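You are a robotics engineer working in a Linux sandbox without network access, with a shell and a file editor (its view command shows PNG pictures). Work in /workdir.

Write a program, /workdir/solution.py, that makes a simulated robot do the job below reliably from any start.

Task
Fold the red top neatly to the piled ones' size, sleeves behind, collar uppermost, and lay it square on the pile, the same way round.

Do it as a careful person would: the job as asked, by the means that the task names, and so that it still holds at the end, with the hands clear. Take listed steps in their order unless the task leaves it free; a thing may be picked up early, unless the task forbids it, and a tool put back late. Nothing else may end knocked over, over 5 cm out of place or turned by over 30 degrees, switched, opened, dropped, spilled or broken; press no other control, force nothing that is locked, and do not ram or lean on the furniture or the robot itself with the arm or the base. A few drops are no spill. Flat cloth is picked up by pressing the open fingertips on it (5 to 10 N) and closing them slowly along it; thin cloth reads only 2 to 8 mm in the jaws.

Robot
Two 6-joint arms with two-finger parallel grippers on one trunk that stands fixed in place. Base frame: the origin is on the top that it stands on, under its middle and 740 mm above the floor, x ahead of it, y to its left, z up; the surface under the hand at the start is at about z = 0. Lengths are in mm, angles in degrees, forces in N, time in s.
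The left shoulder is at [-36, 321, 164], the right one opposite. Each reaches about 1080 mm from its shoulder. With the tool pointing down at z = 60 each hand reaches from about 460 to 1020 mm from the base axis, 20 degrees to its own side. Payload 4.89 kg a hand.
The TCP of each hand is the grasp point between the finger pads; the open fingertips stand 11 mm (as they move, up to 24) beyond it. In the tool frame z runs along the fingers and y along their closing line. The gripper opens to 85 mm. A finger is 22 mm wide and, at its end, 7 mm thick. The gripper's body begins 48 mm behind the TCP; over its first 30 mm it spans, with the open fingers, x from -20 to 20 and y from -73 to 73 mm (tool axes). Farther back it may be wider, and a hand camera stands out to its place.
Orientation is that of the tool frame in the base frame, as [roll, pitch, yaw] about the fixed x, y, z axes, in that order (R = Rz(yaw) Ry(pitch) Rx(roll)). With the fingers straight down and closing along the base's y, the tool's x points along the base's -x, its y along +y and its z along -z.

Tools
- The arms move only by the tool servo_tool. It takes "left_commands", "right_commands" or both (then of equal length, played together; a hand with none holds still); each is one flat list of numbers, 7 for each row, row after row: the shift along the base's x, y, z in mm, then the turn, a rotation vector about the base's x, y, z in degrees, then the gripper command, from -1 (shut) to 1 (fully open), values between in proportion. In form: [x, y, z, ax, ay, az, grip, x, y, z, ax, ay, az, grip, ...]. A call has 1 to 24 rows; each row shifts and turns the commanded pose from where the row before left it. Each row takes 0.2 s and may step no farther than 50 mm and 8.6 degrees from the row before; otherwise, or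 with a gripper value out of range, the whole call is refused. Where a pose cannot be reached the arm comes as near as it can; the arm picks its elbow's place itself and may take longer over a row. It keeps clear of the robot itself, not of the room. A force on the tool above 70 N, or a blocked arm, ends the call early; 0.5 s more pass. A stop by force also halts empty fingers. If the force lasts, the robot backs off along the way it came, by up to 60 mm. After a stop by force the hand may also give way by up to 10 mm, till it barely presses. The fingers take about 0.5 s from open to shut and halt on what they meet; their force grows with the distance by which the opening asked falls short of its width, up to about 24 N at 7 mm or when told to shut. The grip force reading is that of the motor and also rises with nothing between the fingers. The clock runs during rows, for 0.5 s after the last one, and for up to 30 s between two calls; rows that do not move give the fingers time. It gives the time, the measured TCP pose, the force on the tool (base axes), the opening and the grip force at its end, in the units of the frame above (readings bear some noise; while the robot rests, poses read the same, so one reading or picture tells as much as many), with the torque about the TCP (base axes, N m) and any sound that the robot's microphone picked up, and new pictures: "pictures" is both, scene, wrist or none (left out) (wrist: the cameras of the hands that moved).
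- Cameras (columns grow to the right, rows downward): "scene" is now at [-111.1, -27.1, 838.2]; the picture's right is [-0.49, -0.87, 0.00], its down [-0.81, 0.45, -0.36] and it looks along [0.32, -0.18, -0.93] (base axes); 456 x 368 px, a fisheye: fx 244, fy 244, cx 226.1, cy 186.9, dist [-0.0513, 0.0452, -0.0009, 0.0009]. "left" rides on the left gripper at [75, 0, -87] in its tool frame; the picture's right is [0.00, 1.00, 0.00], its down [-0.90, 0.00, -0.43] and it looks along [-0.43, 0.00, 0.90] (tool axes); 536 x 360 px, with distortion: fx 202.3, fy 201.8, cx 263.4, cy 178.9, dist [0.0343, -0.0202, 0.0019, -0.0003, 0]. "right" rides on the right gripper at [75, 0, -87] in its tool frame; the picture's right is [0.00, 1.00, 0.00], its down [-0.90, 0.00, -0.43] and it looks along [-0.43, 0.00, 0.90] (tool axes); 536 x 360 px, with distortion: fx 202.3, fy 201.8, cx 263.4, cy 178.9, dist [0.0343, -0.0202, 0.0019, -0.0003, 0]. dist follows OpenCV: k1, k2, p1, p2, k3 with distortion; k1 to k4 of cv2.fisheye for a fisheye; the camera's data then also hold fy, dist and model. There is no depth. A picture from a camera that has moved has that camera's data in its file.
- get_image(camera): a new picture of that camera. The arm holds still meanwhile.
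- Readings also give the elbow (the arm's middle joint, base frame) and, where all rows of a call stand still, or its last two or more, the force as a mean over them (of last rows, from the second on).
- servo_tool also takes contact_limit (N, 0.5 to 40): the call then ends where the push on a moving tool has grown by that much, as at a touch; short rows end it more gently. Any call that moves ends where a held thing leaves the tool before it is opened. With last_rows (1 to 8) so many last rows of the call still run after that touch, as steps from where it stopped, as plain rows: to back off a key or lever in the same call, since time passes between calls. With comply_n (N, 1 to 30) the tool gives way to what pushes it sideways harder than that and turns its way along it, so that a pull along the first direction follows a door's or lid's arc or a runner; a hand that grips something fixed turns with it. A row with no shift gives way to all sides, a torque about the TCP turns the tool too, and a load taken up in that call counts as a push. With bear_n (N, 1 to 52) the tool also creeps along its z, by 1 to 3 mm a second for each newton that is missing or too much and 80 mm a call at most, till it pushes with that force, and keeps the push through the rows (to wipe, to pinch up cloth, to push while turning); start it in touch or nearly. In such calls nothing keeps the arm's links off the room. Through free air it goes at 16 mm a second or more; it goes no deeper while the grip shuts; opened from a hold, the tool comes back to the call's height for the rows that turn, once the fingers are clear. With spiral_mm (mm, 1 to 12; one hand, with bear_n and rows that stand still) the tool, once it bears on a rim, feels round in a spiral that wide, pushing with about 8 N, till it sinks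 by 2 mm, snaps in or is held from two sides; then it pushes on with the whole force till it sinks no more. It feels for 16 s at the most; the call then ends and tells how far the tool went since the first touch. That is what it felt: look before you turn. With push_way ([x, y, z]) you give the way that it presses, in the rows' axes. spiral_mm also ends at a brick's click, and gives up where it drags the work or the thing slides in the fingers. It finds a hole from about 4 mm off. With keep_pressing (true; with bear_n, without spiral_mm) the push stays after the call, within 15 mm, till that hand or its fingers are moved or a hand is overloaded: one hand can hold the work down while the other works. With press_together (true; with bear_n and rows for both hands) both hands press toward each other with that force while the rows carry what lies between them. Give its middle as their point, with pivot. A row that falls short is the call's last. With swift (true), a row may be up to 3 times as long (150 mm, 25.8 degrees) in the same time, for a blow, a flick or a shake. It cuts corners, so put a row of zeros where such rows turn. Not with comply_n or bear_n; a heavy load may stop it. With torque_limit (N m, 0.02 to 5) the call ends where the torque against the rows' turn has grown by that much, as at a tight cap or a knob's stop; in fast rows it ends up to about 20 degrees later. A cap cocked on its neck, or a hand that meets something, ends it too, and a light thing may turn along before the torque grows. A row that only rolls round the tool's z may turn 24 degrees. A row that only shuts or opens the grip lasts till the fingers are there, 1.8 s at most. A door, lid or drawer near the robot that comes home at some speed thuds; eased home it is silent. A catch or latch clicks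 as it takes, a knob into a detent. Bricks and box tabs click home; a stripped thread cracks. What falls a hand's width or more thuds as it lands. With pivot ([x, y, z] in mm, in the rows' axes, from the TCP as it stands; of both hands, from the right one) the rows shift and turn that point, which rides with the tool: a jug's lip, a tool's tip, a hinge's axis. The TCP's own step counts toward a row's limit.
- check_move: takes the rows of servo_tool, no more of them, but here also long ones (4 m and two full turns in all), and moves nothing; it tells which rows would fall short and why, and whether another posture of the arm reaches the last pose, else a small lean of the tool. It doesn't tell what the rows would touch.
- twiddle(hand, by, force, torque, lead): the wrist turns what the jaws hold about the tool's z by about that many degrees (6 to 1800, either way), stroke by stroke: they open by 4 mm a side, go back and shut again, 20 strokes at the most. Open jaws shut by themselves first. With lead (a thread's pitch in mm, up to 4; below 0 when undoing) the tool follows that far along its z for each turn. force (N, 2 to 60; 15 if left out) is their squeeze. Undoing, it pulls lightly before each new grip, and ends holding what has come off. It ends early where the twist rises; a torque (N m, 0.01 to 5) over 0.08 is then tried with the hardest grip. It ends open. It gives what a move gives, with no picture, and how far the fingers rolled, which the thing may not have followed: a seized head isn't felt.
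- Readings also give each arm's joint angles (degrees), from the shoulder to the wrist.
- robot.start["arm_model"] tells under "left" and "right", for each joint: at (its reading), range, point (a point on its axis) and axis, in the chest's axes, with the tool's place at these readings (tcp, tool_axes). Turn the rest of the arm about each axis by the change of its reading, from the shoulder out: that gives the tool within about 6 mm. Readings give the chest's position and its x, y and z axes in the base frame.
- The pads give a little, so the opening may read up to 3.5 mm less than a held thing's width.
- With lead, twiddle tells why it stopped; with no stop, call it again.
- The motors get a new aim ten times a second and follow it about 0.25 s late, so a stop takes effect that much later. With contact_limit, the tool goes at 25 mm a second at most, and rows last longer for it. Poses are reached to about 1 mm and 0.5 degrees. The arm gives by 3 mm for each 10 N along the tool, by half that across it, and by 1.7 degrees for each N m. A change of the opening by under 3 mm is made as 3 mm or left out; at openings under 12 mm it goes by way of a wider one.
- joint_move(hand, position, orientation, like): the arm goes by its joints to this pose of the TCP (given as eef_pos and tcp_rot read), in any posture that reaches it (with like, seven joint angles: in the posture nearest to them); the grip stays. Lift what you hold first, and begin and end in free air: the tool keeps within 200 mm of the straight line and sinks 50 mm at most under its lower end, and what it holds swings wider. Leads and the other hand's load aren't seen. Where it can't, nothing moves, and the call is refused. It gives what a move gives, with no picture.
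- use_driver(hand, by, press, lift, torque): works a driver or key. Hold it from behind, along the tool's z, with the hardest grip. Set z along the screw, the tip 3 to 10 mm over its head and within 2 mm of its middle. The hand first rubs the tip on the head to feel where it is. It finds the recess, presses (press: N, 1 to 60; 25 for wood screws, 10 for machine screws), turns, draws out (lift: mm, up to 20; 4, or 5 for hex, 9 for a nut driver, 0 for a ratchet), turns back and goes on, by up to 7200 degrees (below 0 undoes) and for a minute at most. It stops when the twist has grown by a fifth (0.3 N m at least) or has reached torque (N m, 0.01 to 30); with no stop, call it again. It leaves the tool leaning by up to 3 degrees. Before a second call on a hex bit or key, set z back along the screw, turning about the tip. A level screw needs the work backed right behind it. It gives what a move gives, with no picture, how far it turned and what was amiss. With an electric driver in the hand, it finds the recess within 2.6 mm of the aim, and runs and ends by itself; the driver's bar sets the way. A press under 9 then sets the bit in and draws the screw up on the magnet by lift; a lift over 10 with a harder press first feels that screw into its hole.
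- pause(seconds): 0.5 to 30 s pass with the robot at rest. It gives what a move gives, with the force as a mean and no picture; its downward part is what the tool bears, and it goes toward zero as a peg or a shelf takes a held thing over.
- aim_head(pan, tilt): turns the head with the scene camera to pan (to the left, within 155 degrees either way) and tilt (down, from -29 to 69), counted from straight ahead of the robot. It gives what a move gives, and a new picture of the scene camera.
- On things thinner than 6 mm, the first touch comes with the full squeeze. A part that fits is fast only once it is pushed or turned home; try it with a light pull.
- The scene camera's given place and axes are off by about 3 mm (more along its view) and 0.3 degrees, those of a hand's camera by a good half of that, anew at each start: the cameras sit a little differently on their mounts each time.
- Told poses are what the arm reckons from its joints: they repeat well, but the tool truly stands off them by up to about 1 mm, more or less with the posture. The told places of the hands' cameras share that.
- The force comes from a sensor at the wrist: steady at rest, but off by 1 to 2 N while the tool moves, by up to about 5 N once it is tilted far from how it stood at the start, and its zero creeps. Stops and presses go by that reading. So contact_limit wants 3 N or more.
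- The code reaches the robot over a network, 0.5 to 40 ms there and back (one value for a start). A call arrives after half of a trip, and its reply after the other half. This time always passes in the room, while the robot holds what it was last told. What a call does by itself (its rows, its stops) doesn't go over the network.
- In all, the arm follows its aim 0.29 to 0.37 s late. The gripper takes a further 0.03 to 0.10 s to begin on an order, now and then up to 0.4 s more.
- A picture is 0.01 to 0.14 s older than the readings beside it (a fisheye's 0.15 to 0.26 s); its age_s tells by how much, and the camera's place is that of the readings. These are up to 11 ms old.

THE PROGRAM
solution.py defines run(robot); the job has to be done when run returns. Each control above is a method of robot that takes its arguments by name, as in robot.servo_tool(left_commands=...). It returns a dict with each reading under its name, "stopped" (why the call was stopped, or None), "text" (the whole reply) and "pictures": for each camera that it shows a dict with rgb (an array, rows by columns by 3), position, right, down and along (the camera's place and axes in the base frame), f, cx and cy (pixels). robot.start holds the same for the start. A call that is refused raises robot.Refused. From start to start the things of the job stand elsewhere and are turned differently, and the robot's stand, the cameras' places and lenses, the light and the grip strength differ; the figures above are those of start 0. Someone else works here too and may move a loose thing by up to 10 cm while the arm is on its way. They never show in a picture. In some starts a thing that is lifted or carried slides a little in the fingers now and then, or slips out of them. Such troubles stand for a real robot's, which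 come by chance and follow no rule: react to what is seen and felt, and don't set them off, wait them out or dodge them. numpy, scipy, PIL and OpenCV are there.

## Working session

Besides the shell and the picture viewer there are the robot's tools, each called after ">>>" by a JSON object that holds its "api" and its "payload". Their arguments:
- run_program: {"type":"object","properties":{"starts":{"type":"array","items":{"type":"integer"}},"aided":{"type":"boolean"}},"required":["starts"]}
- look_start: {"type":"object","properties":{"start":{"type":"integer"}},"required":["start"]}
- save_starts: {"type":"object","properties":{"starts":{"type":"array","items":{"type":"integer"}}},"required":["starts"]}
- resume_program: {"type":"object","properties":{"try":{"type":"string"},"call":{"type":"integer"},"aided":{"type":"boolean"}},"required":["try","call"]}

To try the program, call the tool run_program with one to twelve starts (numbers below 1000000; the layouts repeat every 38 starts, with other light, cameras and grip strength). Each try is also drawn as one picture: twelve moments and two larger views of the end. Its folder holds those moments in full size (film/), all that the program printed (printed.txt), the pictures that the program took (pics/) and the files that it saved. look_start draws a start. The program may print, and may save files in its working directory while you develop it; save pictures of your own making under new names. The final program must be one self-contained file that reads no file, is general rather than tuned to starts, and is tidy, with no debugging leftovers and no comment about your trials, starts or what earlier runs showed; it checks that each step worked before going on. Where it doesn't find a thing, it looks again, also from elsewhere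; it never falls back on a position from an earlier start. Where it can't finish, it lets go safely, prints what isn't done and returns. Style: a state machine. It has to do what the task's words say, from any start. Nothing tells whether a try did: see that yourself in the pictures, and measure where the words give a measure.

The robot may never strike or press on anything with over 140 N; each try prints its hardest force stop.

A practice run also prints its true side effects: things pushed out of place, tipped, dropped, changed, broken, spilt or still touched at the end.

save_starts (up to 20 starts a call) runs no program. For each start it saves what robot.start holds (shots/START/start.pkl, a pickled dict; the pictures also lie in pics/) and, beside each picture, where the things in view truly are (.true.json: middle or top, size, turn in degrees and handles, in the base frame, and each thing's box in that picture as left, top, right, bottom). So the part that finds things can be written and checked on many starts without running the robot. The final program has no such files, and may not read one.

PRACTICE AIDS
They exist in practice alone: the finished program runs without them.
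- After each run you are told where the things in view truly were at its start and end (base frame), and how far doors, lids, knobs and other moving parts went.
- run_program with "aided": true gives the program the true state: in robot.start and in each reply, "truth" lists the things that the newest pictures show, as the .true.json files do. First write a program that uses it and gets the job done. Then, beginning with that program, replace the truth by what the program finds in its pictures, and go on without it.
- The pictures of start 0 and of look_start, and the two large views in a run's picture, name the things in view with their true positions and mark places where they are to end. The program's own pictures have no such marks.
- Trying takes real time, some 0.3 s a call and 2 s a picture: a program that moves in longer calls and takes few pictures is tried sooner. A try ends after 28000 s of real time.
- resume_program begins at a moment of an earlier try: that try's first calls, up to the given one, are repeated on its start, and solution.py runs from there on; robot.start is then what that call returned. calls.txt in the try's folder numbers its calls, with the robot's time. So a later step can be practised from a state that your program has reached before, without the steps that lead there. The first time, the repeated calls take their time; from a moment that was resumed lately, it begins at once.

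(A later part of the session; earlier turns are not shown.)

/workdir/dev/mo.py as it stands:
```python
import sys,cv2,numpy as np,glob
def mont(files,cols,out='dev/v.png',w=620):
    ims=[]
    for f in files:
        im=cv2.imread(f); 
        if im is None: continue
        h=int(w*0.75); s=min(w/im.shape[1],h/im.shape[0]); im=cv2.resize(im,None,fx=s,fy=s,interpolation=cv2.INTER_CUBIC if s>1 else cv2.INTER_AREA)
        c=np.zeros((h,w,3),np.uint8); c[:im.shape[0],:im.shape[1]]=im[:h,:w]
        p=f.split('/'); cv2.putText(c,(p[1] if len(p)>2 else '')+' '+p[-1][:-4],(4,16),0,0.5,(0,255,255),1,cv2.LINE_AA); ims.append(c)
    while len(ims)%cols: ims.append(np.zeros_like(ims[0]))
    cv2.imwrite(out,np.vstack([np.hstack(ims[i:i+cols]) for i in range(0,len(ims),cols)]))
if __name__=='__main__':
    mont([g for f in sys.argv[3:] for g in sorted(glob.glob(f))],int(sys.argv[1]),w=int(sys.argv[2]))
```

View /workdir/dev/v.png

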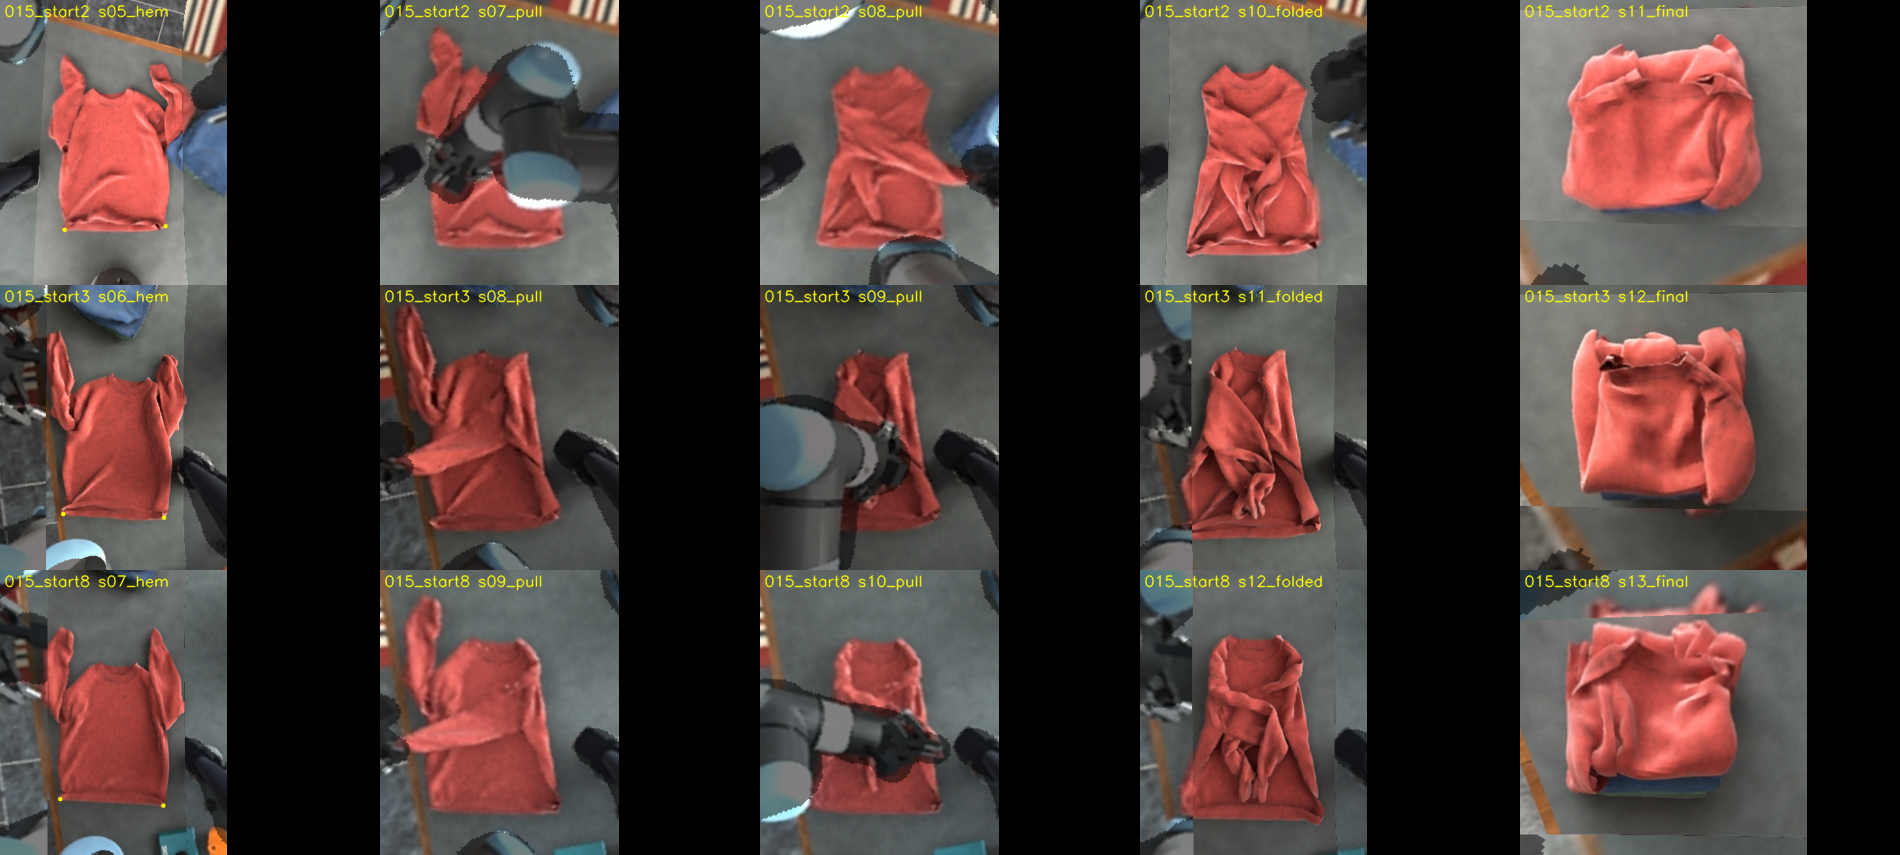

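```bash
cd /workdir; ls runs/015_start8/pics | tail -40 | tr '\n' ' '; tail -42 runs/015_start8/log.txt | cut -c1-230
```

```text
060_scene.json 060_scene.png 063_scene.json 063_scene.png 069_scene.json 069_scene.png 072_scene.json 072_scene.png 073_left.json 073_left.png 073_right.json 073_right.png 073_scene.json 073_scene.png 074_left.json 074_left.png 074_right.json 074_right.png 074_scene.json 074_scene.png 079_left.json 079_left.png 079_right.json 079_right.png 079_scene.json 079_scene.png 080_left.json 080_left.png 080_right.json 080_right.png 080_scene.json 080_scene.png 081_scene.json 081_scene.png 084_left.json 084_left.png 084_right.json 084_right.png 084_scene.json 084_scene.png   plan 14 4 4.2 fingers-foot left 0 5 [89. 44. 90.] [41. 20.] [ 34.  -8. 138. 103. 128.  16.]
#60 servo7 t=141.2 r=1433 [180. 181.  48.] w6.0 f[-1.  0. -1.] [ 449. -469.  340.] w85.2 f[-0. -0.  0.]
      T [174. 185.  29.] [194. 194.   5.] [252. -29.  32.] [362.  68.  35.] neck [360. -62.   2.] 0.5
#61 servo4 t=142.8 r=1446 [179. 182. 119.] w50.9 f[-0. -0. -1.] [ 449. -469.  340.] w85.2 f[-0.  0.  0.]
      T [182. 192.   9.] [194. 195.   5.] [252. -29.  32.] [362.  68.  35.] neck [360. -62.   2.] 0.5
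STATE lay_on_pile
#62 servo4 t=144.4 r=1450 [450. 470. 350.] w50.9 f[ 1. -0.  0.] [ 450. -470.  340.] w85.2 f[-1.  0. -0.]
      T [182. 192.   9.] [194. 195.   5.] [252. -29.  32.] [362.  68.  35.] neck [360. -62.   2.] 0.5
#63 servo2 t=145.7 r=1454 [450. 470. 350.] w50.9 f[ 0. -0.  0.] [ 531. -322.  222.] w85.2 f[ 1.  0. -0.]
      T [182. 192.   9.] [194. 195.   5.] [252. -29.  32.] [362.  68.  35.] neck [360. -62.   2.] 0.5
   seam 4.8 19.5 -12 46
   seam 2.2 21.0 -3 46
   seam 36.9 28.5 6 46
   seam 0.2 39.0 -3 46
pile Pile(frame=Frame(origin=([ 535., -327.]), heading=(204.13807848751682)), length=(198.11313123560393), width=(183.61558198630655), height=50.0) 32.2
#64 servo4 t=147.6 r=1460 [450. 470. 350.] w50.9 f[0. 0. 0.] [271.  61. 244.] w85.2 f[ 0.  0. -0.]
      T [182. 192.   9.] [194. 195.   5.] [252. -29.  32.] [362.  68.  35.] neck [360. -62.   2.] 0.5
sides [[ 96.  95.  96.  95.  93.  93.  93.  92.]
 [ 98.  97.  95.  94. 100. 100. 101. 101.]]
tops [398. 394.] half 72.5
#65 servo8 t=150.7 r=1463 [402.   2.  68.] w54.4 f[ 0. -0. -0.] [282. -84.  66.] w56.4 f[0. 0. 1.]
      T [182. 192.   9.] [194. 195.   5.] [252. -29.  32.] [362.  68.  35.] neck [360. -62.   2.] 0.5
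#66 servo4 t=152.9 r=1484 [404.   1.  29.] w5.2 f[-1.  1.  9.] [282. -83.  26.] w3.6 f[0. 0. 6.]
      T [188. 175.   9.] [200. 178.   5.] [267. -54.  26.] [374.  38.  30.] neck [357. -52.  20.] 0.4
#67 servo24 t=158.5 r=1538 [ 401. -298.  450.] w3.1 f[ 1.  1. -0.] [ 462. -439.  448.] w3.6 f[0. 0. 0.]
      T [ 419. -348.   41.] [ 462. -476.   32.] [ 480. -483.  375.] [ 382. -331.  382.] neck [ 449. -357.  432.] 0.1
#68 servo1 t=159.4 r=1548 [ 401. -299.  446.] w3.1 f[0. 0. 0.] [ 462. -439.  444.] w3.6 f[ 0.  0. -0.]
      T [ 421. -346.   37.] [ 460. -463.   27.] [ 481. -481.  370.] [ 382. -330.  377.] neck [ 449. -358.  428.] 0.1
#69 servo14 t=162.9 r=1581 [ 665. -186.  200.] w3.1 f[0. 0. 0.] [ 723. -324.  200.] w3.6 f[0. 0. 0.]
      T [ 424. -344.    2.] [ 472. -466.   16.] [ 733. -363.  126.] [ 628. -220.  148.] neck [ 711. -241.  182.] 0.4
#70 servo11 t=165.9 r=1614 [ 463. -278.   94.] w3.1 f[2. 1. 3.] [ 522. -416.   94.] w3.6 f[ 3. -0.  1.]
      T [ 424. -344.    2.] [ 472. -466.   16.] [ 586. -436.   51.] [ 518. -266.   66.] neck [ 504. -330.   94.] 0.3
#71 servo4 t=167.4 r=1627 [ 431. -291.  110.] w20.4 f[1. 0. 2.] [ 490. -430.  110.] w19.6 f[ 3. -0.  1.]
      T [ 424. -344.    2.] [ 473. -466.   16.] [ 586. -433.   52.] [ 522. -264.   69.] neck [ 477. -335.   76.] 0.3
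#72 servo2 t=168.6 r=1631 [ 433. -291.  179.] w20.4 f[0. 0. 1.] [ 490. -430.  180.] w19.6 f[3. 1. 1.]
      T [ 424. -344.    2.] [ 473. -466.   16.] [ 586. -433.   51.] [ 522. -264.   69.] neck [ 477. -335.   76.] 0.3
STATE verify
#73 servo14 t=172.8 r=1638 [450. 470. 354.] w20.4 f[-0. -0.  0.] [ 562. -327.  271.] w85.2 f[-0.  0.  0.]
      T [ 424. -344.    2.] [ 473. -466.   16.] [ 586. -433.   51.] [ 522. -264.   69.] neck [ 477. -335.   76.] 0.3
FINAL [10. 14.] 0.6 186.3 211.3
#74 servo8 t=175.4 r=1641 [451. 470. 354.] w20.4 f[ 0. -1.  0.] [ 450. -469.  341.] w85.2 f[ 0.  0. -0.]
      T [ 424. -344.    2.] [ 473. -466.   16.] [ 586. -433.   51.] [ 522. -264.   69.] neck [ 477. -335.   76.] 0.3
```

View /workdir/runs/015_start8/film.png

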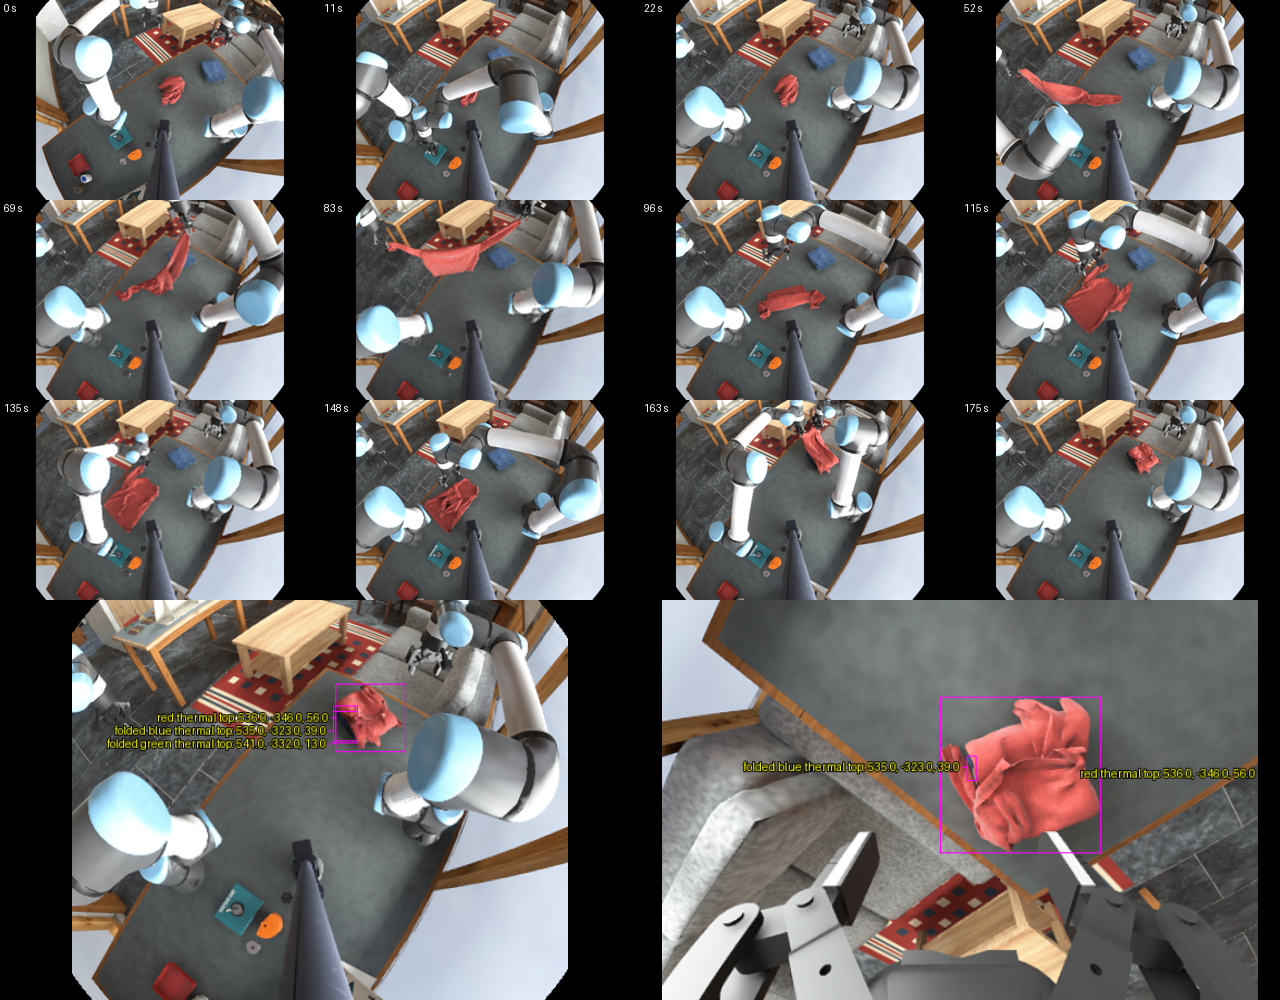

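```bash
cd /workdir; ls runs | tr '\n' ' '; ls dev | tr '\n' ' '; for r in runs/00[5-9]* runs/01[0-2]*; do echo $r $(ls $r/pics | wc -l) $(tail -1 $r/calls.txt | cut -c1-60); done
```

```text
002_start1 004_start1 005_start19 005_start24 005_start5 005_start8 006_start0 006_start1 006_start11 006_start16 006_start18 006_start2 006_start21 006_start32 006_start5 006_start8 007_start21 008_start0 009_start21 010_start21 011_start21 012_start12 012_start13 012_start14 012_start16 012_start18 012_start3 012_start7 012_start9 013_start1 013_start10 013_start14 013_start16 013_start17 013_start2 013_start21 013_start26 013_start28 013_start3 013_start33 013_start6 014_start1 014_start10 014_start13 014_start14 014_start16 014_start2 014_start21 014_start26 014_start29 014_start3 014_start36 014_start8 015_start1 015_start10 015_start13 015_start14 015_start16 015_start2 015_start21 015_start26 015_start29 015_start3 015_start36 015_start8 build.py col.py e1.py e2.py e3.py e4.py e5.py e6.py e7.py ed.py fit.py fit2.py fit3.py geo.py kin.py l.py lg.py lib0.py m0.png m12.png m24.png m36.png mo.py mock.py mock_more.py mont.py off.py p1.py pl.py rooms.py src_013 st.py stand.py t1.py t2.py t3.py t4.py t5.py t6.py t7.py t7b.py tops.png tops.py tv.py v.png v2.png var runs/005_start19 22 4 17.8 s aim_head
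runs/005_start24 32 5 14.3 s servo_tool
runs/005_start5 18 77 13.6 s servo_tool
runs/005_start8 22 4 14.7 s aim_head
runs/006_start0 90 18 39.5 s servo_tool
runs/006_start1 10 5 6.5 s servo_tool
runs/006_start11 112 24 46.4 s servo_tool
runs/006_start16 90 18 43.6 s servo_tool
runs/006_start18 112 24 49.9 s servo_tool
runs/006_start2 10 13 15.5 s servo_tool
runs/006_start21 112 24 54.0 s servo_tool
runs/006_start32 112 24 53.8 s servo_tool
runs/006_start5 72 15 27.8 s servo_tool
runs/006_start8 90 18 37.8 s servo_tool
runs/007_start21 64 34 96.8 s servo_tool
runs/008_start0 52 26 83.1 s servo_tool
runs/009_start21 16 35 96.0 s servo_tool
runs/010_start21 24 44 117.7 s servo_tool
runs/011_start21 36 55 149.5 s servo_tool
runs/012_start12 8 702 24.9 s check_move
runs/012_start13 8 702 19.9 s check_move
runs/012_start14 8 702 7.2 s check_move
runs/012_start16 8 702 21.8 s check_move
runs/012_start18 8 702 31.2 s check_move
runs/012_start3 8 702 9.5 s check_move
runs/012_start7 8 702 20.0 s check_move
runs/012_start9 8 702 11.0 s check_move
```

```bash
cd /workdir; ls runs/010_start21/pics runs/011_start21/pics | grep png | tr '\n' ' '; python3 dev/mo.py 5 380 runs/010_start21/pics/*scene.png runs/011_start21/pics/*scene.png; cat dev/e7.py | head -120
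```

```text
051_left.png 051_right.png 051_scene.png 053_right.png 053_scene.png 055_right.png 055_scene.png 059_left.png 059_scene.png 061_left.png 061_right.png 061_scene.png 064_left.png 064_right.png 064_scene.png 068_left.png 068_right.png 068_scene.png 070_left.png 070_right.png 070_scene.png 074_left.png 074_right.png 074_scene.png 075_left.png 075_right.png 075_scene.png 077_left.png 077_right.png 077_scene.png import pickle
def run(robot):
    b=Bot(robot); s=start_no(); rng=np.random.default_rng(s)
    h=L if s%2 else R_; o=R_ if h==L else L; sg=1 if h==L else -1
    b.go({h:((520,sg*250,350),down(0),45),o:((600,-sg*650,350) if o==L else (600,-600,350),down(0),85)},pictures=None)
    b.head(0,55)
    out=[]; t0=time.time()
    for i in range(700):
        mode=i%3
        if mode==0: p=np.array([rng.uniform(30,450),sg*rng.uniform(-50,450),rng.uniform(25,450)])
        elif mode==1: p=np.array([rng.uniform(30,400),sg*rng.uniform(-320,150),rng.uniform(25,450)])
        else: p=np.array([rng.uniform(100,600),sg*rng.uniform(-300,450),rng.uniform(25,900)])
        R=down(rng.uniform(-130,130),rng.uniform(0,65),rng.uniform(-180,180))
        r=b.check({h:(p,R,45)})
        out.append((h,p,R.as_matrix(),r['text']))
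        if i<5: print(r)
    print(time.time()-t0, b.last)
    pickle.dump((out,{k:v for k,v in b.last.items() if k!='pictures'}),open('samples.pkl','wb'))
```

View /workdir/dev/v.png

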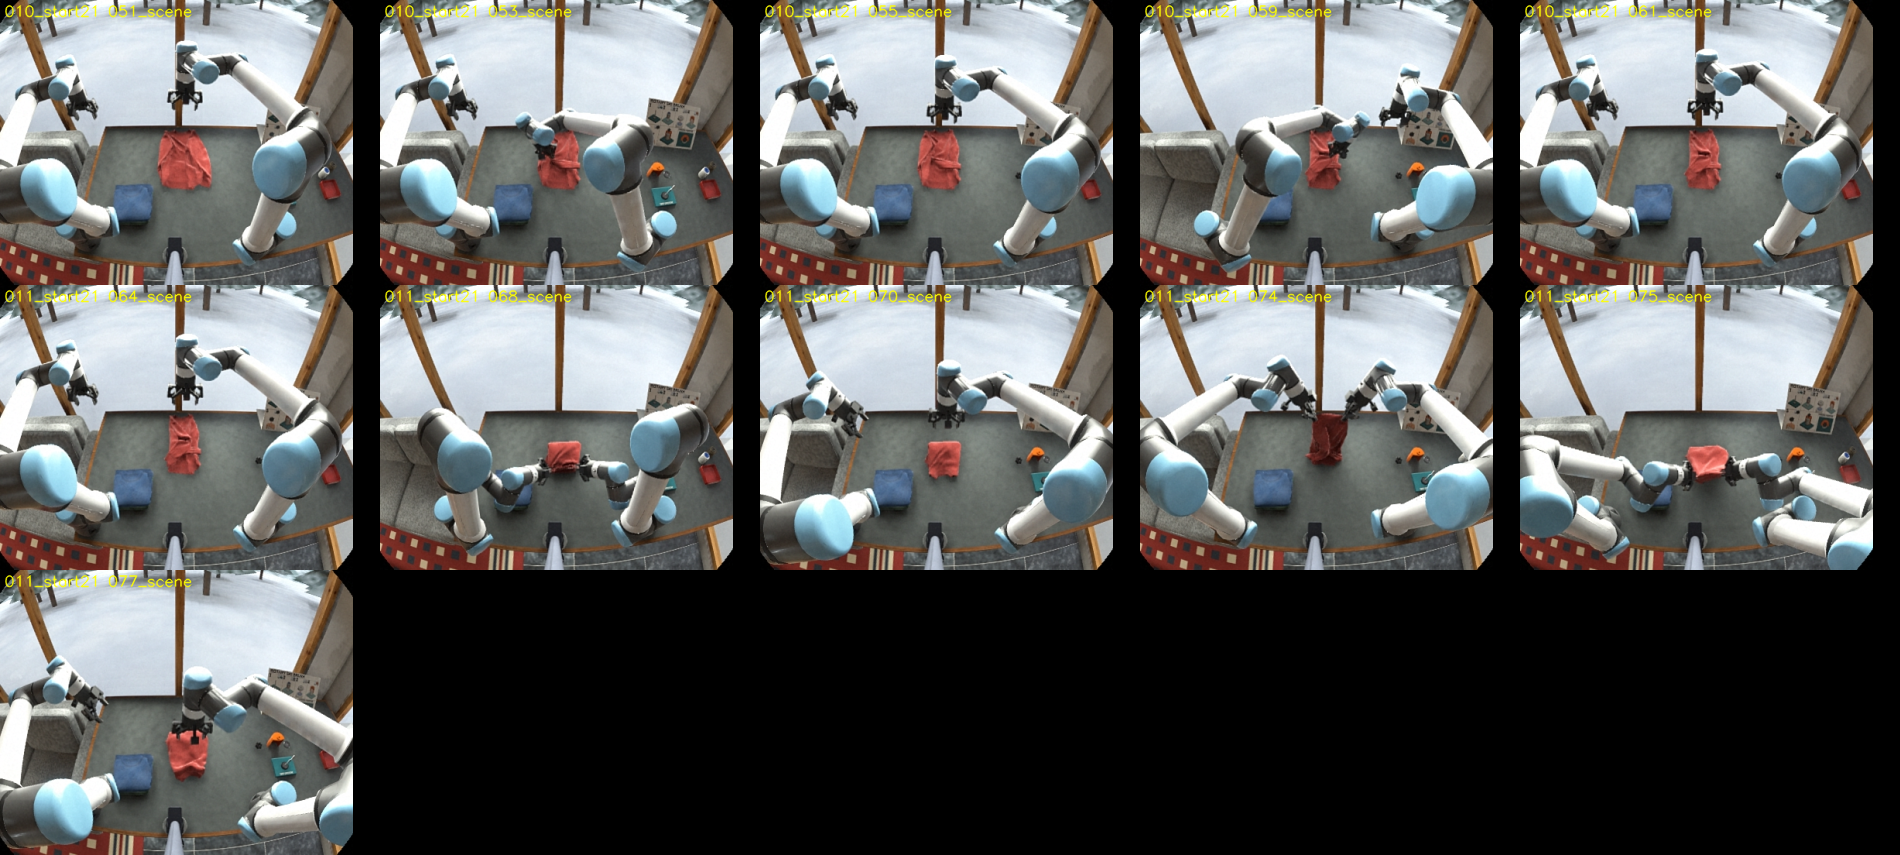

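```bash
cd /workdir; python3 dev/mo.py 3 620 runs/010_start21/pics/0{51,55,61}_right.png runs/011_start21/pics/0{64,70,77}_right.png; cat dev/e5.py | cut -c1-220 | head -70
```

```text
def run(robot):
    b=Bot(robot)
    for h,x,y0,y1,w,s in ((R_,520,-186,15,40,1),(L,530,85,-85,30,-1)):
        qpinch(b,{h:((x,y0),down(0))},w)
        arc=[]
        for a in (35,70,110,145,170):
            t=(1-np.cos(np.radians(a)))/2; R=down(0,25*t,90*s)
            arc.append({h:(tcp((x,y0+(y1-y0)*t),R,0,12*t+75*np.sin(np.radians(a))),R,0),'step':35})
        b.go(*arc,tag='turn')
        b.go({h:(b.p[h]+[0,3*s,0],None,25)},{h:(b.p[h]+[0,25*s,70],None,25)},tag='let go',pictures=None)
        if h==R_: b.go({h:((520,-40,300),down(0),85)},tag='look'); b.go({h:((500,-350,300),down(0),85)},pictures=None)
    b.go(dict(left=((500,400,350),down(0),85),right=((520,-40,320),down(0),85)),tag='look')
```

View /workdir/dev/v.png

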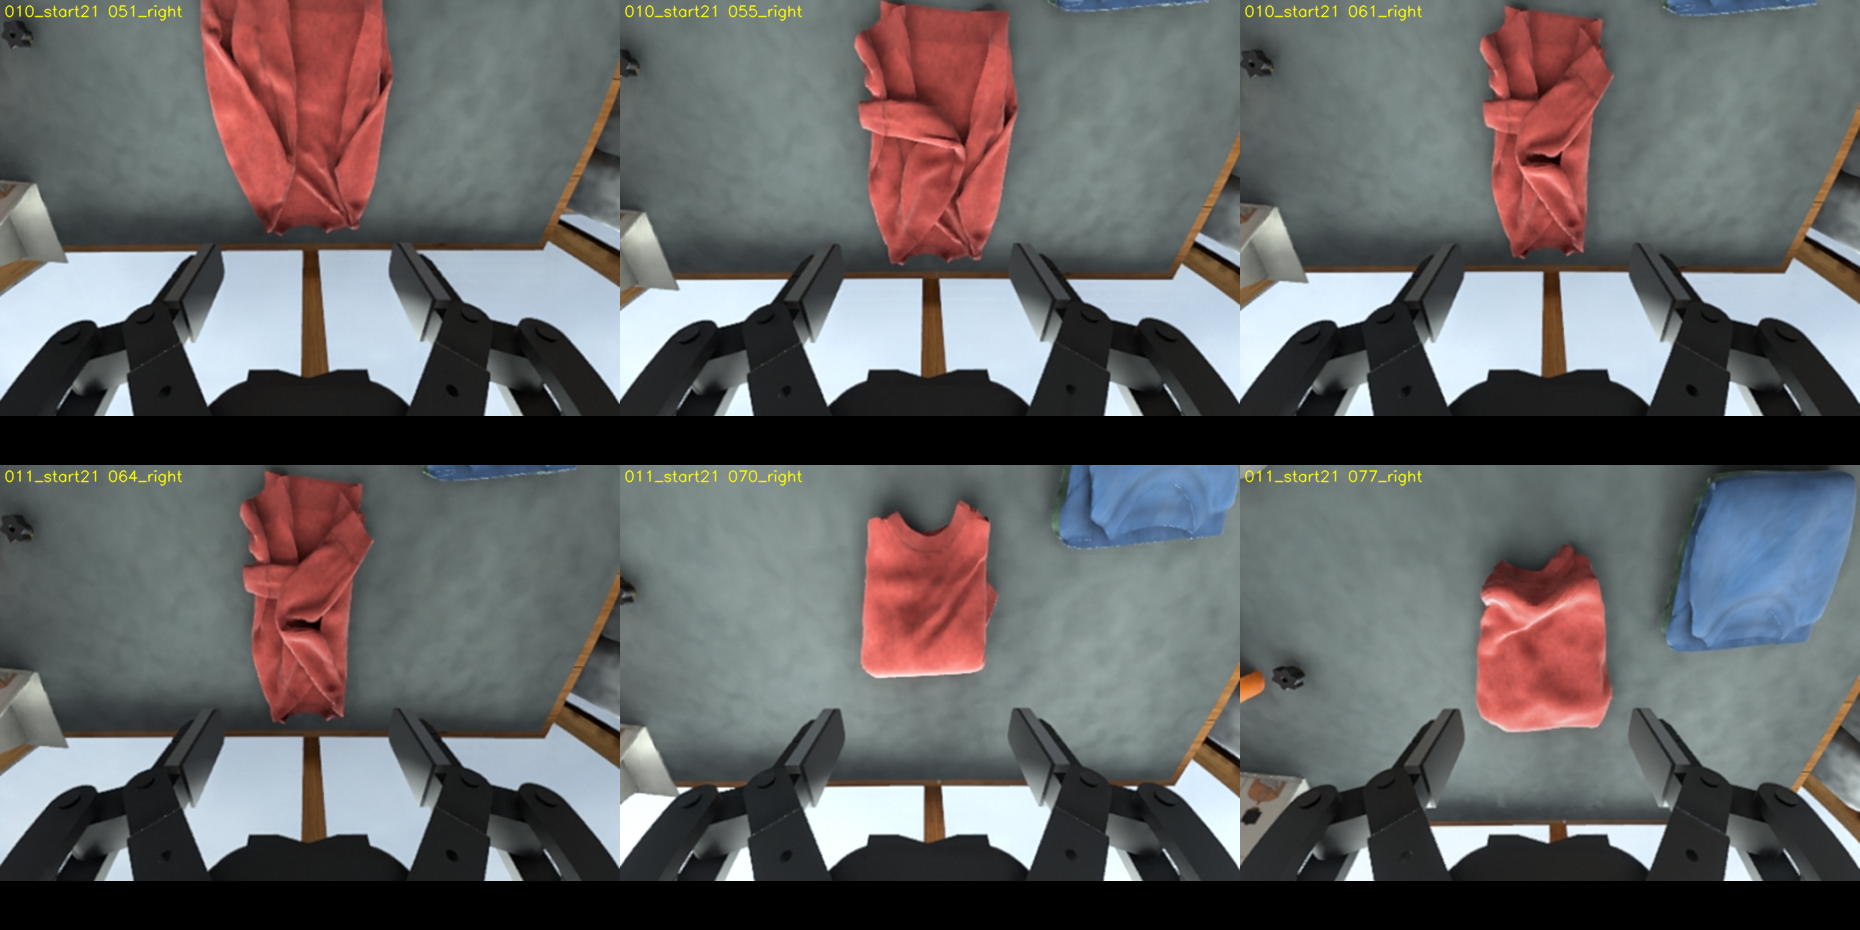

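```bash
cd /workdir; cut -c1-240 dev/e6.py; grep -n "def qpinch" -A14 dev/lib0.py | cut -c1-200; grep -n "def tcp" -A8 dev/lib0.py | cut -c1-200; grep -n "def down" -A6 dev/lib0.py; cut -c1-240 dev/e4.py; python3 dev/mo.py 3 620 runs/015_start8/pics/0{73,74,79,80}_right.png runs/015_start8/pics/079_left.png runs/015_start8/pics/084_right.png
```

```text
def run(robot):
    b=Bot(robot)
    def RR(pit):
        P=Rot.from_rotvec(np.radians(pit)*ax(90)); return {L:P*down(-90,25,90),R_:P*down(90,25,-90)}
    Y={L:22,R_:-103}; X={L:718,R_:730}
    b.go(dict(left=((600,130,200),RR(0)[L],45),right=((600,-180,200),RR(0)[R_],45)),pictures=None)
    qpinch(b,{h:((X[h],Y[h]),RR(0)[h]) for h in Y},45,dz=1.5)
    Y={L:26,R_:-107}
    arc=[]
    for t,z,p in ((.08,50,0),(.3,130,-5),(.55,155,-15),(.85,85,-28),(1,28,-35)):
        arc.append({h:(tcp((X[h]-t*372,Y[h]),RR(p)[h],0,z),RR(p)[h],0) for h in Y}|{'step':35})
    b.go(*arc,tag='half')
    b.go({h:(b.p[h]+[-2,0,0],None,25) for h in Y},{h:(b.p[h]+[-40,0,50],None,25) for h in Y},tag='let go',pictures=None)
    b.go(dict(left=((400,300,300),RR(0)[L],85),right=((440,-45,260),down(0),85)),tag='look')
    b.go(dict(left=((330,130,150),RR(-10)[L],60),right=((330,-180,150),RR(-10)[R_],60)),pictures=None)
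    Y={L:18,R_:-100}
    qpinch(b,{h:((366,Y[h]),RR(-10)[h]) for h in Y},64,dz=0.5)
    def H(x,z,p): return {h:(tcp((x,Y[h]-20),RR(p)[h],0,z),RR(p)[h],0) for h in Y}|{'step':35}
    b.go(H(420,120,-10),H(470,260,0),dict(n=1),tag='lift')
    b.go(H(440,200,0),H(380,165,-10),H(215,12,-35),tag='lay')
    b.go({h:(b.p[h]+[-2,0,0],None,40) for h in Y},{h:(b.p[h]+[-30,0,60],None,40) for h in Y},tag='let go',pictures=None)
    b.go(dict(left=((400,300,300),RR(0)[L],85),right=((310,-60,260),down(0),85)),tag='look')
108:def qpinch(b,g,w=45,dz=0.5,above=60,pictures=None):
109-    b.go({h:(tcp(*g[h],w,above),g[h][1],w) for h in g},{h:(tcp(*g[h],w,10),None,w) for h in g},{h:(tcp(*g[h],w,dz),None,w) for h in g},dict(n=1),
110-         {h:(tcp(*g[h],0,dz),None,0) for h in g},tag='pinch',pictures=pictures)
95:    def tcp(h,w,dz):
96-        xy,R=g[h]; z=R.apply([0,0,1]); x=R.apply([1,0,0])
97-        return np.array([xy[0],xy[1],dz+11*abs(x[2])])-z*tip(w)
98-    b.go({h:(tcp(h,w,above),g[h][1],w) for h in g},tag='above')
99-    b.go({**{h:(tcp(h,w,12),None,w) for h in g}},{**{h:(tcp(h,w,-press+2),None,w) for h in g},'n':2},
100-         {**{h:(tcp(h,0,-press+2)+[0,0,-.3],None,0) for h in g},'n':n},{**{h:(tcp(h,0,3),None,0) for h in g},'n':2},tag='pinch')
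101-def variant():
102-    for i in range(99):
103-        try: os.mkdir('/workdir/dev/var/%d'%i); return i
--
105:def tcp(xy,R,w,dz):
106-    z=R.apply([0,0,1]); x=R.apply([1,0,0]); y=R.apply([0,1,0])
107-    return np.array([xy[0],xy[1],dz+11*abs(x[2])+(w/2+3)*abs(y[2])])-z*tip(w)
108-def qpinch(b,g,w=45,dz=0.5,above=60,pictures=None):
109-    b.go({h:(tcp(*g[h],w,above),g[h][1],w) for h in g},{h:(tcp(*g[h],w,10),None,w) for h in g},{h:(tcp(*g[h],w,dz),None,w) for h in g},dict(n=1),
110-         {h:(tcp(*g[h],0,dz),None,0) for h in g},tag='pinch',pictures=pictures)
10:def down(yaw, lean=0.0, toward=0.0):
11-    """yaw 0: closing along y, camera on the -x side. lean: wrist leans toward that heading."""
12-    t=np.radians(toward)
13-    return Rot.from_rotvec(np.radians(lean)*np.array([-np.sin(t),np.cos(t),0]))*Rot.from_euler('z', yaw, degrees=True) * Rot.from_euler('y', 180, degrees=True)
14-def frame(z,x):
15-    z=unit(z); x=unit(np.asarray(x,float)-z*np.dot(x,z)); return Rot.from_matrix(np.stack([x,np.cross(z,x),z],1))
16-def side(hd,pitch):
def run(robot):
    b=Bot(robot); n=ax(90); c=np.array([0,-40,0.])
    def H(x,z,half,tw,pit=0):
        P=Rot.from_rotvec(np.radians(pit)*ax(90))
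        return dict(left=(c+[x,0,0]+n*half+Z*z,P*down(-90+tw,25,90),None),right=(c+[x,0,0]-n*half+Z*z,P*down(90-tw,25,-90),None))
    b.go(H(450,500,97,175),{**H(260,470,97,175),'step':30},dict(n=3),tag='back',pictures='scene')
    b.go({**H(275,425,97,175),'step':25},{**H(400,375,97,175),'step':35},{**H(735,36,97,175,10),'step':40},tag='land',pictures='scene')
    b.go(dict(left=(b.p[L]+Z*.5,None,22),right=(b.p[R_]+Z*.5,None,22),n=1),{h:(b.p[h]+[0,0,90],None,22) for h in (L,R_)},tag='let go',pictures=None)
    b.go(dict(left=((500,400,350),down(0),85),right=((560,-40,340),down(0),85)),tag='look')
```

View /workdir/dev/v.png

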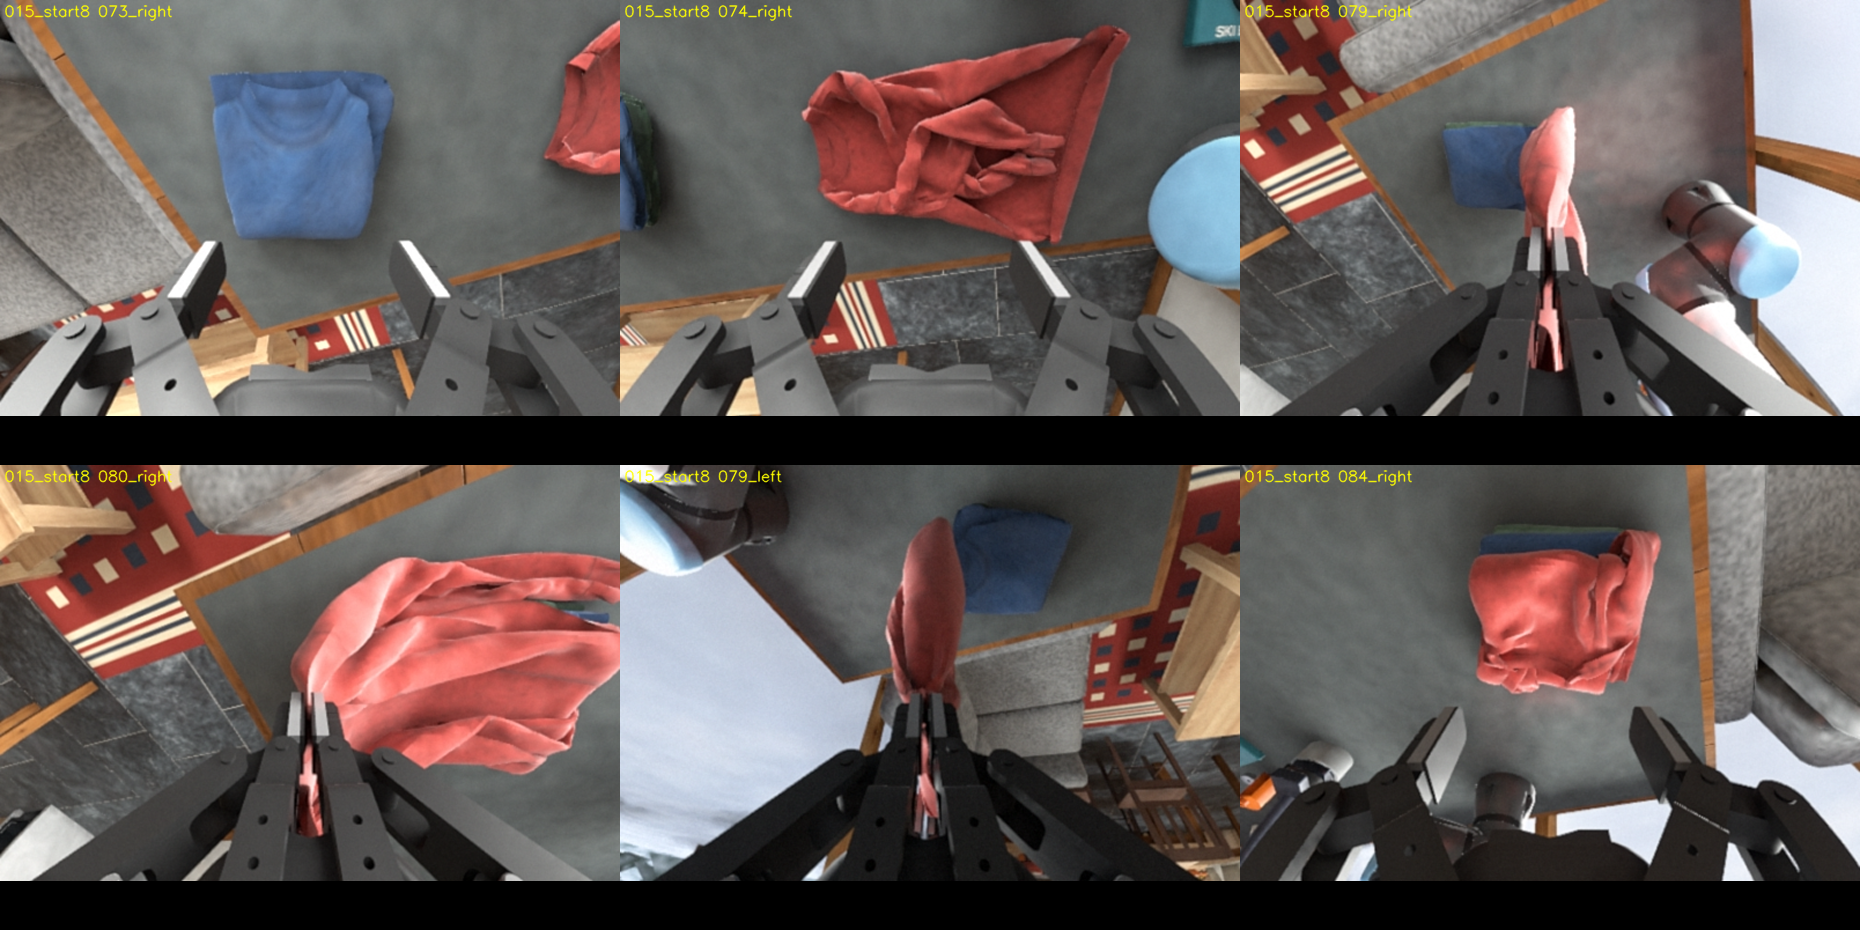

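```bash
cd /workdir; nproc; for s in 2 3 8 36; do echo == $s; grep -B3 "STATE read_face" runs/015_start$s/log.txt | grep '^#' | cut -c1-60; grep -E "^place|^side|^pile" runs/015_start$s/log.txt | cut -c1-150| head -8; done; sed -n 48,58p runs/015_start8/calls.txt; cat dev/mock.py; cat dev/ed.py
```

```text
2
== 2
#34 servo4 t=78.2 r=808 [  72. -143.  120.] w23.9 f[-0. -1. 
pile Pile(frame=Frame(origin=([ 494., -197.]), heading=(200.14516711459112)), length=(194.03855915115113), width=(182.32783412110712), height=50.0) 32
side 1
place trail right [180.  80.] -75.0 2
place trail left [ 180. -120.] 75.0 2
place hem [320. -20.] 180.0 3
place lane [ 140. -260.] 60.0 5
pile Pile(frame=Frame(origin=([ 494., -200.]), heading=(200.1967897422345)), length=(194.97190009265904), width=(182.763251534536), height=50.0) 30.0
sides [[ 96.  98. 100. 102. 102. 104. 107. 107.]
== 3
#31 servo4 t=68.3 r=866 [229. 262. 119.] w24.6 f[-0. -1. -1.
pile Pile(frame=Frame(origin=([ 460., -240.]), heading=(194.69541606473047)), length=(198.1217481929246), width=(183.07956206022425), height=50.0) 30.
side 1
place trail right [180.  80.] -75.0 2
place trail left [ 180. -120.] 75.0 2
place hem [320.  20.] 180.0 4
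place lane [100. 240.] -52.5 7
pile Pile(frame=Frame(origin=([ 461., -240.]), heading=(194.5314754920109)), length=(198.7656897875484), width=(183.1300875333054), height=50.0) 29.6
sides [[101.  99.  96.  93.  92.  92.  92.  93.]
== 8
#49 servo4 t=112.0 r=1178 [268. 264. 120.] w23.6 f[-0. -1. -
pile Pile(frame=Frame(origin=([ 534., -328.]), heading=(203.95491942375148)), length=(197.58939007112912), width=(183.78487363035578), height=50.0) 32
side 1
place trail right [180.  80.] -75.0 2
place trail left [ 180. -120.] 75.0 2
place hem [380.   0.] 180.0 1
place lane [140. 240.] -52.5 1
pile Pile(frame=Frame(origin=([ 535., -327.]), heading=(204.13807848751682)), length=(198.11313123560393), width=(183.61558198630655), height=50.0) 32
sides [[ 96.  95.  96.  95.  93.  93.  93.  92.]
== 36
#42 servo4 t=91.3 r=1115 [269. 226. 118.] w23.8 f[-0.  0. -0
pile Pile(frame=Frame(origin=([ 500., -361.]), heading=(249.67433192035858)), length=(192.13104948567874), width=(195.9316635262067), height=50.0) 29.
side 1
place trail right [180. 100.] -75.0 2
place trail left [ 180. -120.] 75.0 2
place hem [320. -20.] 180.0 2
place lane [140. 200.] -52.5 4
48 110.4 s servo_tool
49 112.0 s servo_tool
50 114.5 s servo_tool
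51 116.7 s servo_tool
52 120.0 s servo_tool
53 122.2 s servo_tool
54 126.3 s servo_tool
55 128.3 s servo_tool
56 129.8 s servo_tool
57 132.5 s servo_tool
58 134.9 s servo_tool
"""dry run without the simulator: perfect arm, start picture, faked perception"""
import sys,os,pickle,time,json
os.makedirs('/tmp/mock',exist_ok=True); os.chdir('/tmp/mock'); open('log.txt','w')
exec(open('/workdir/solution.py').read())
class Mock:
    def __init__(s,n):
        s.start=pickle.load(open(f'/workdir/shots/{n}/start.pkl','rb')); s.r=dict(s.start); s.t=0; s.c=time.process_time()
    def servo_tool(s,**k):
        r=dict(s.r); r['text']=''; r['stopped']=None
        if 'contact_limit' in k: k={q:(v[:7*7] if 'comm' in q else v) for q,v in k.items()}; r['stopped']='touch'
        for h in HANDS:
            if h+'_commands' in k:
                rows=np.reshape(k[h+'_commands'],(-1,7)); p=np.array(r[h+'_eef_pos']); R=Rotation.from_euler('xyz',r[h+'_tcp_rot'],degrees=True); m=3 if k.get('swift') else 1
                assert len(rows)<=24 and length(rows[:,:3]).max()<=50*m and length(rows[:,3:6]).max()<=8.6*m and abs(rows[:,6]).max()<=1,rows
                assert h not in JOB.arms.holding or rows[:,6].max()<-.99,'opens'
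                for w in rows: p=p+w[:3]; R=Rotation.from_rotvec(w[3:6],degrees=True)*R
                r[h+'_eef_pos']=p; r[h+'_tcp_rot']=R.as_euler('xyz',degrees=True); r[h+'_width']=max((rows[-1,6]+1)*42.5,2.5)
        d=np.array(r['left_eef_pos'])-r['right_eef_pos']; f=max(length(d)-800,0)*.04*d/length(d); r['left_wrist_force']=-f; r['right_wrist_force']=f
        s.t+=.2*len(rows)+.5+time.process_time()-s.c; s.c=time.process_time(); r['time_s']=s.t; s.r=r; return r
    def aim_head(s,**k): return s.r
    def get_image(s,**k): return s.r
exec(open('/workdir/dev/mock_more.py').read())
for n in map(int,sys.argv[1:]):
    VARIANT=0; N=n; FLIPS=[1]; note('=====',n); _T['t']=0; LIMIT=1e9; JOB=Job(_Proxy(Mock(n))); c=time.process_time(); JOB.run(); note('cpu',time.process_time()-c)
def sub(s,a,b):
    assert s.count(a)>=1,a
    return s.replace(a,b)
def between(s,a,b,new):
    i=s.index(a); j=s.index(b,i); return s[:i]+new+s[j:]
class F:
    def __init__(s,p): s.p='/workdir/'+p; s.t=open(s.p).read()
    def sub(s,a,b): s.t=sub(s.t,a,b); return s
    def between(s,a,b,n): s.t=between(s.t,a,b,n); return s
    def __enter__(s): return s
    def __exit__(s,e,*a):
        if e is None: open(s.p,'w').write(s.t)
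```

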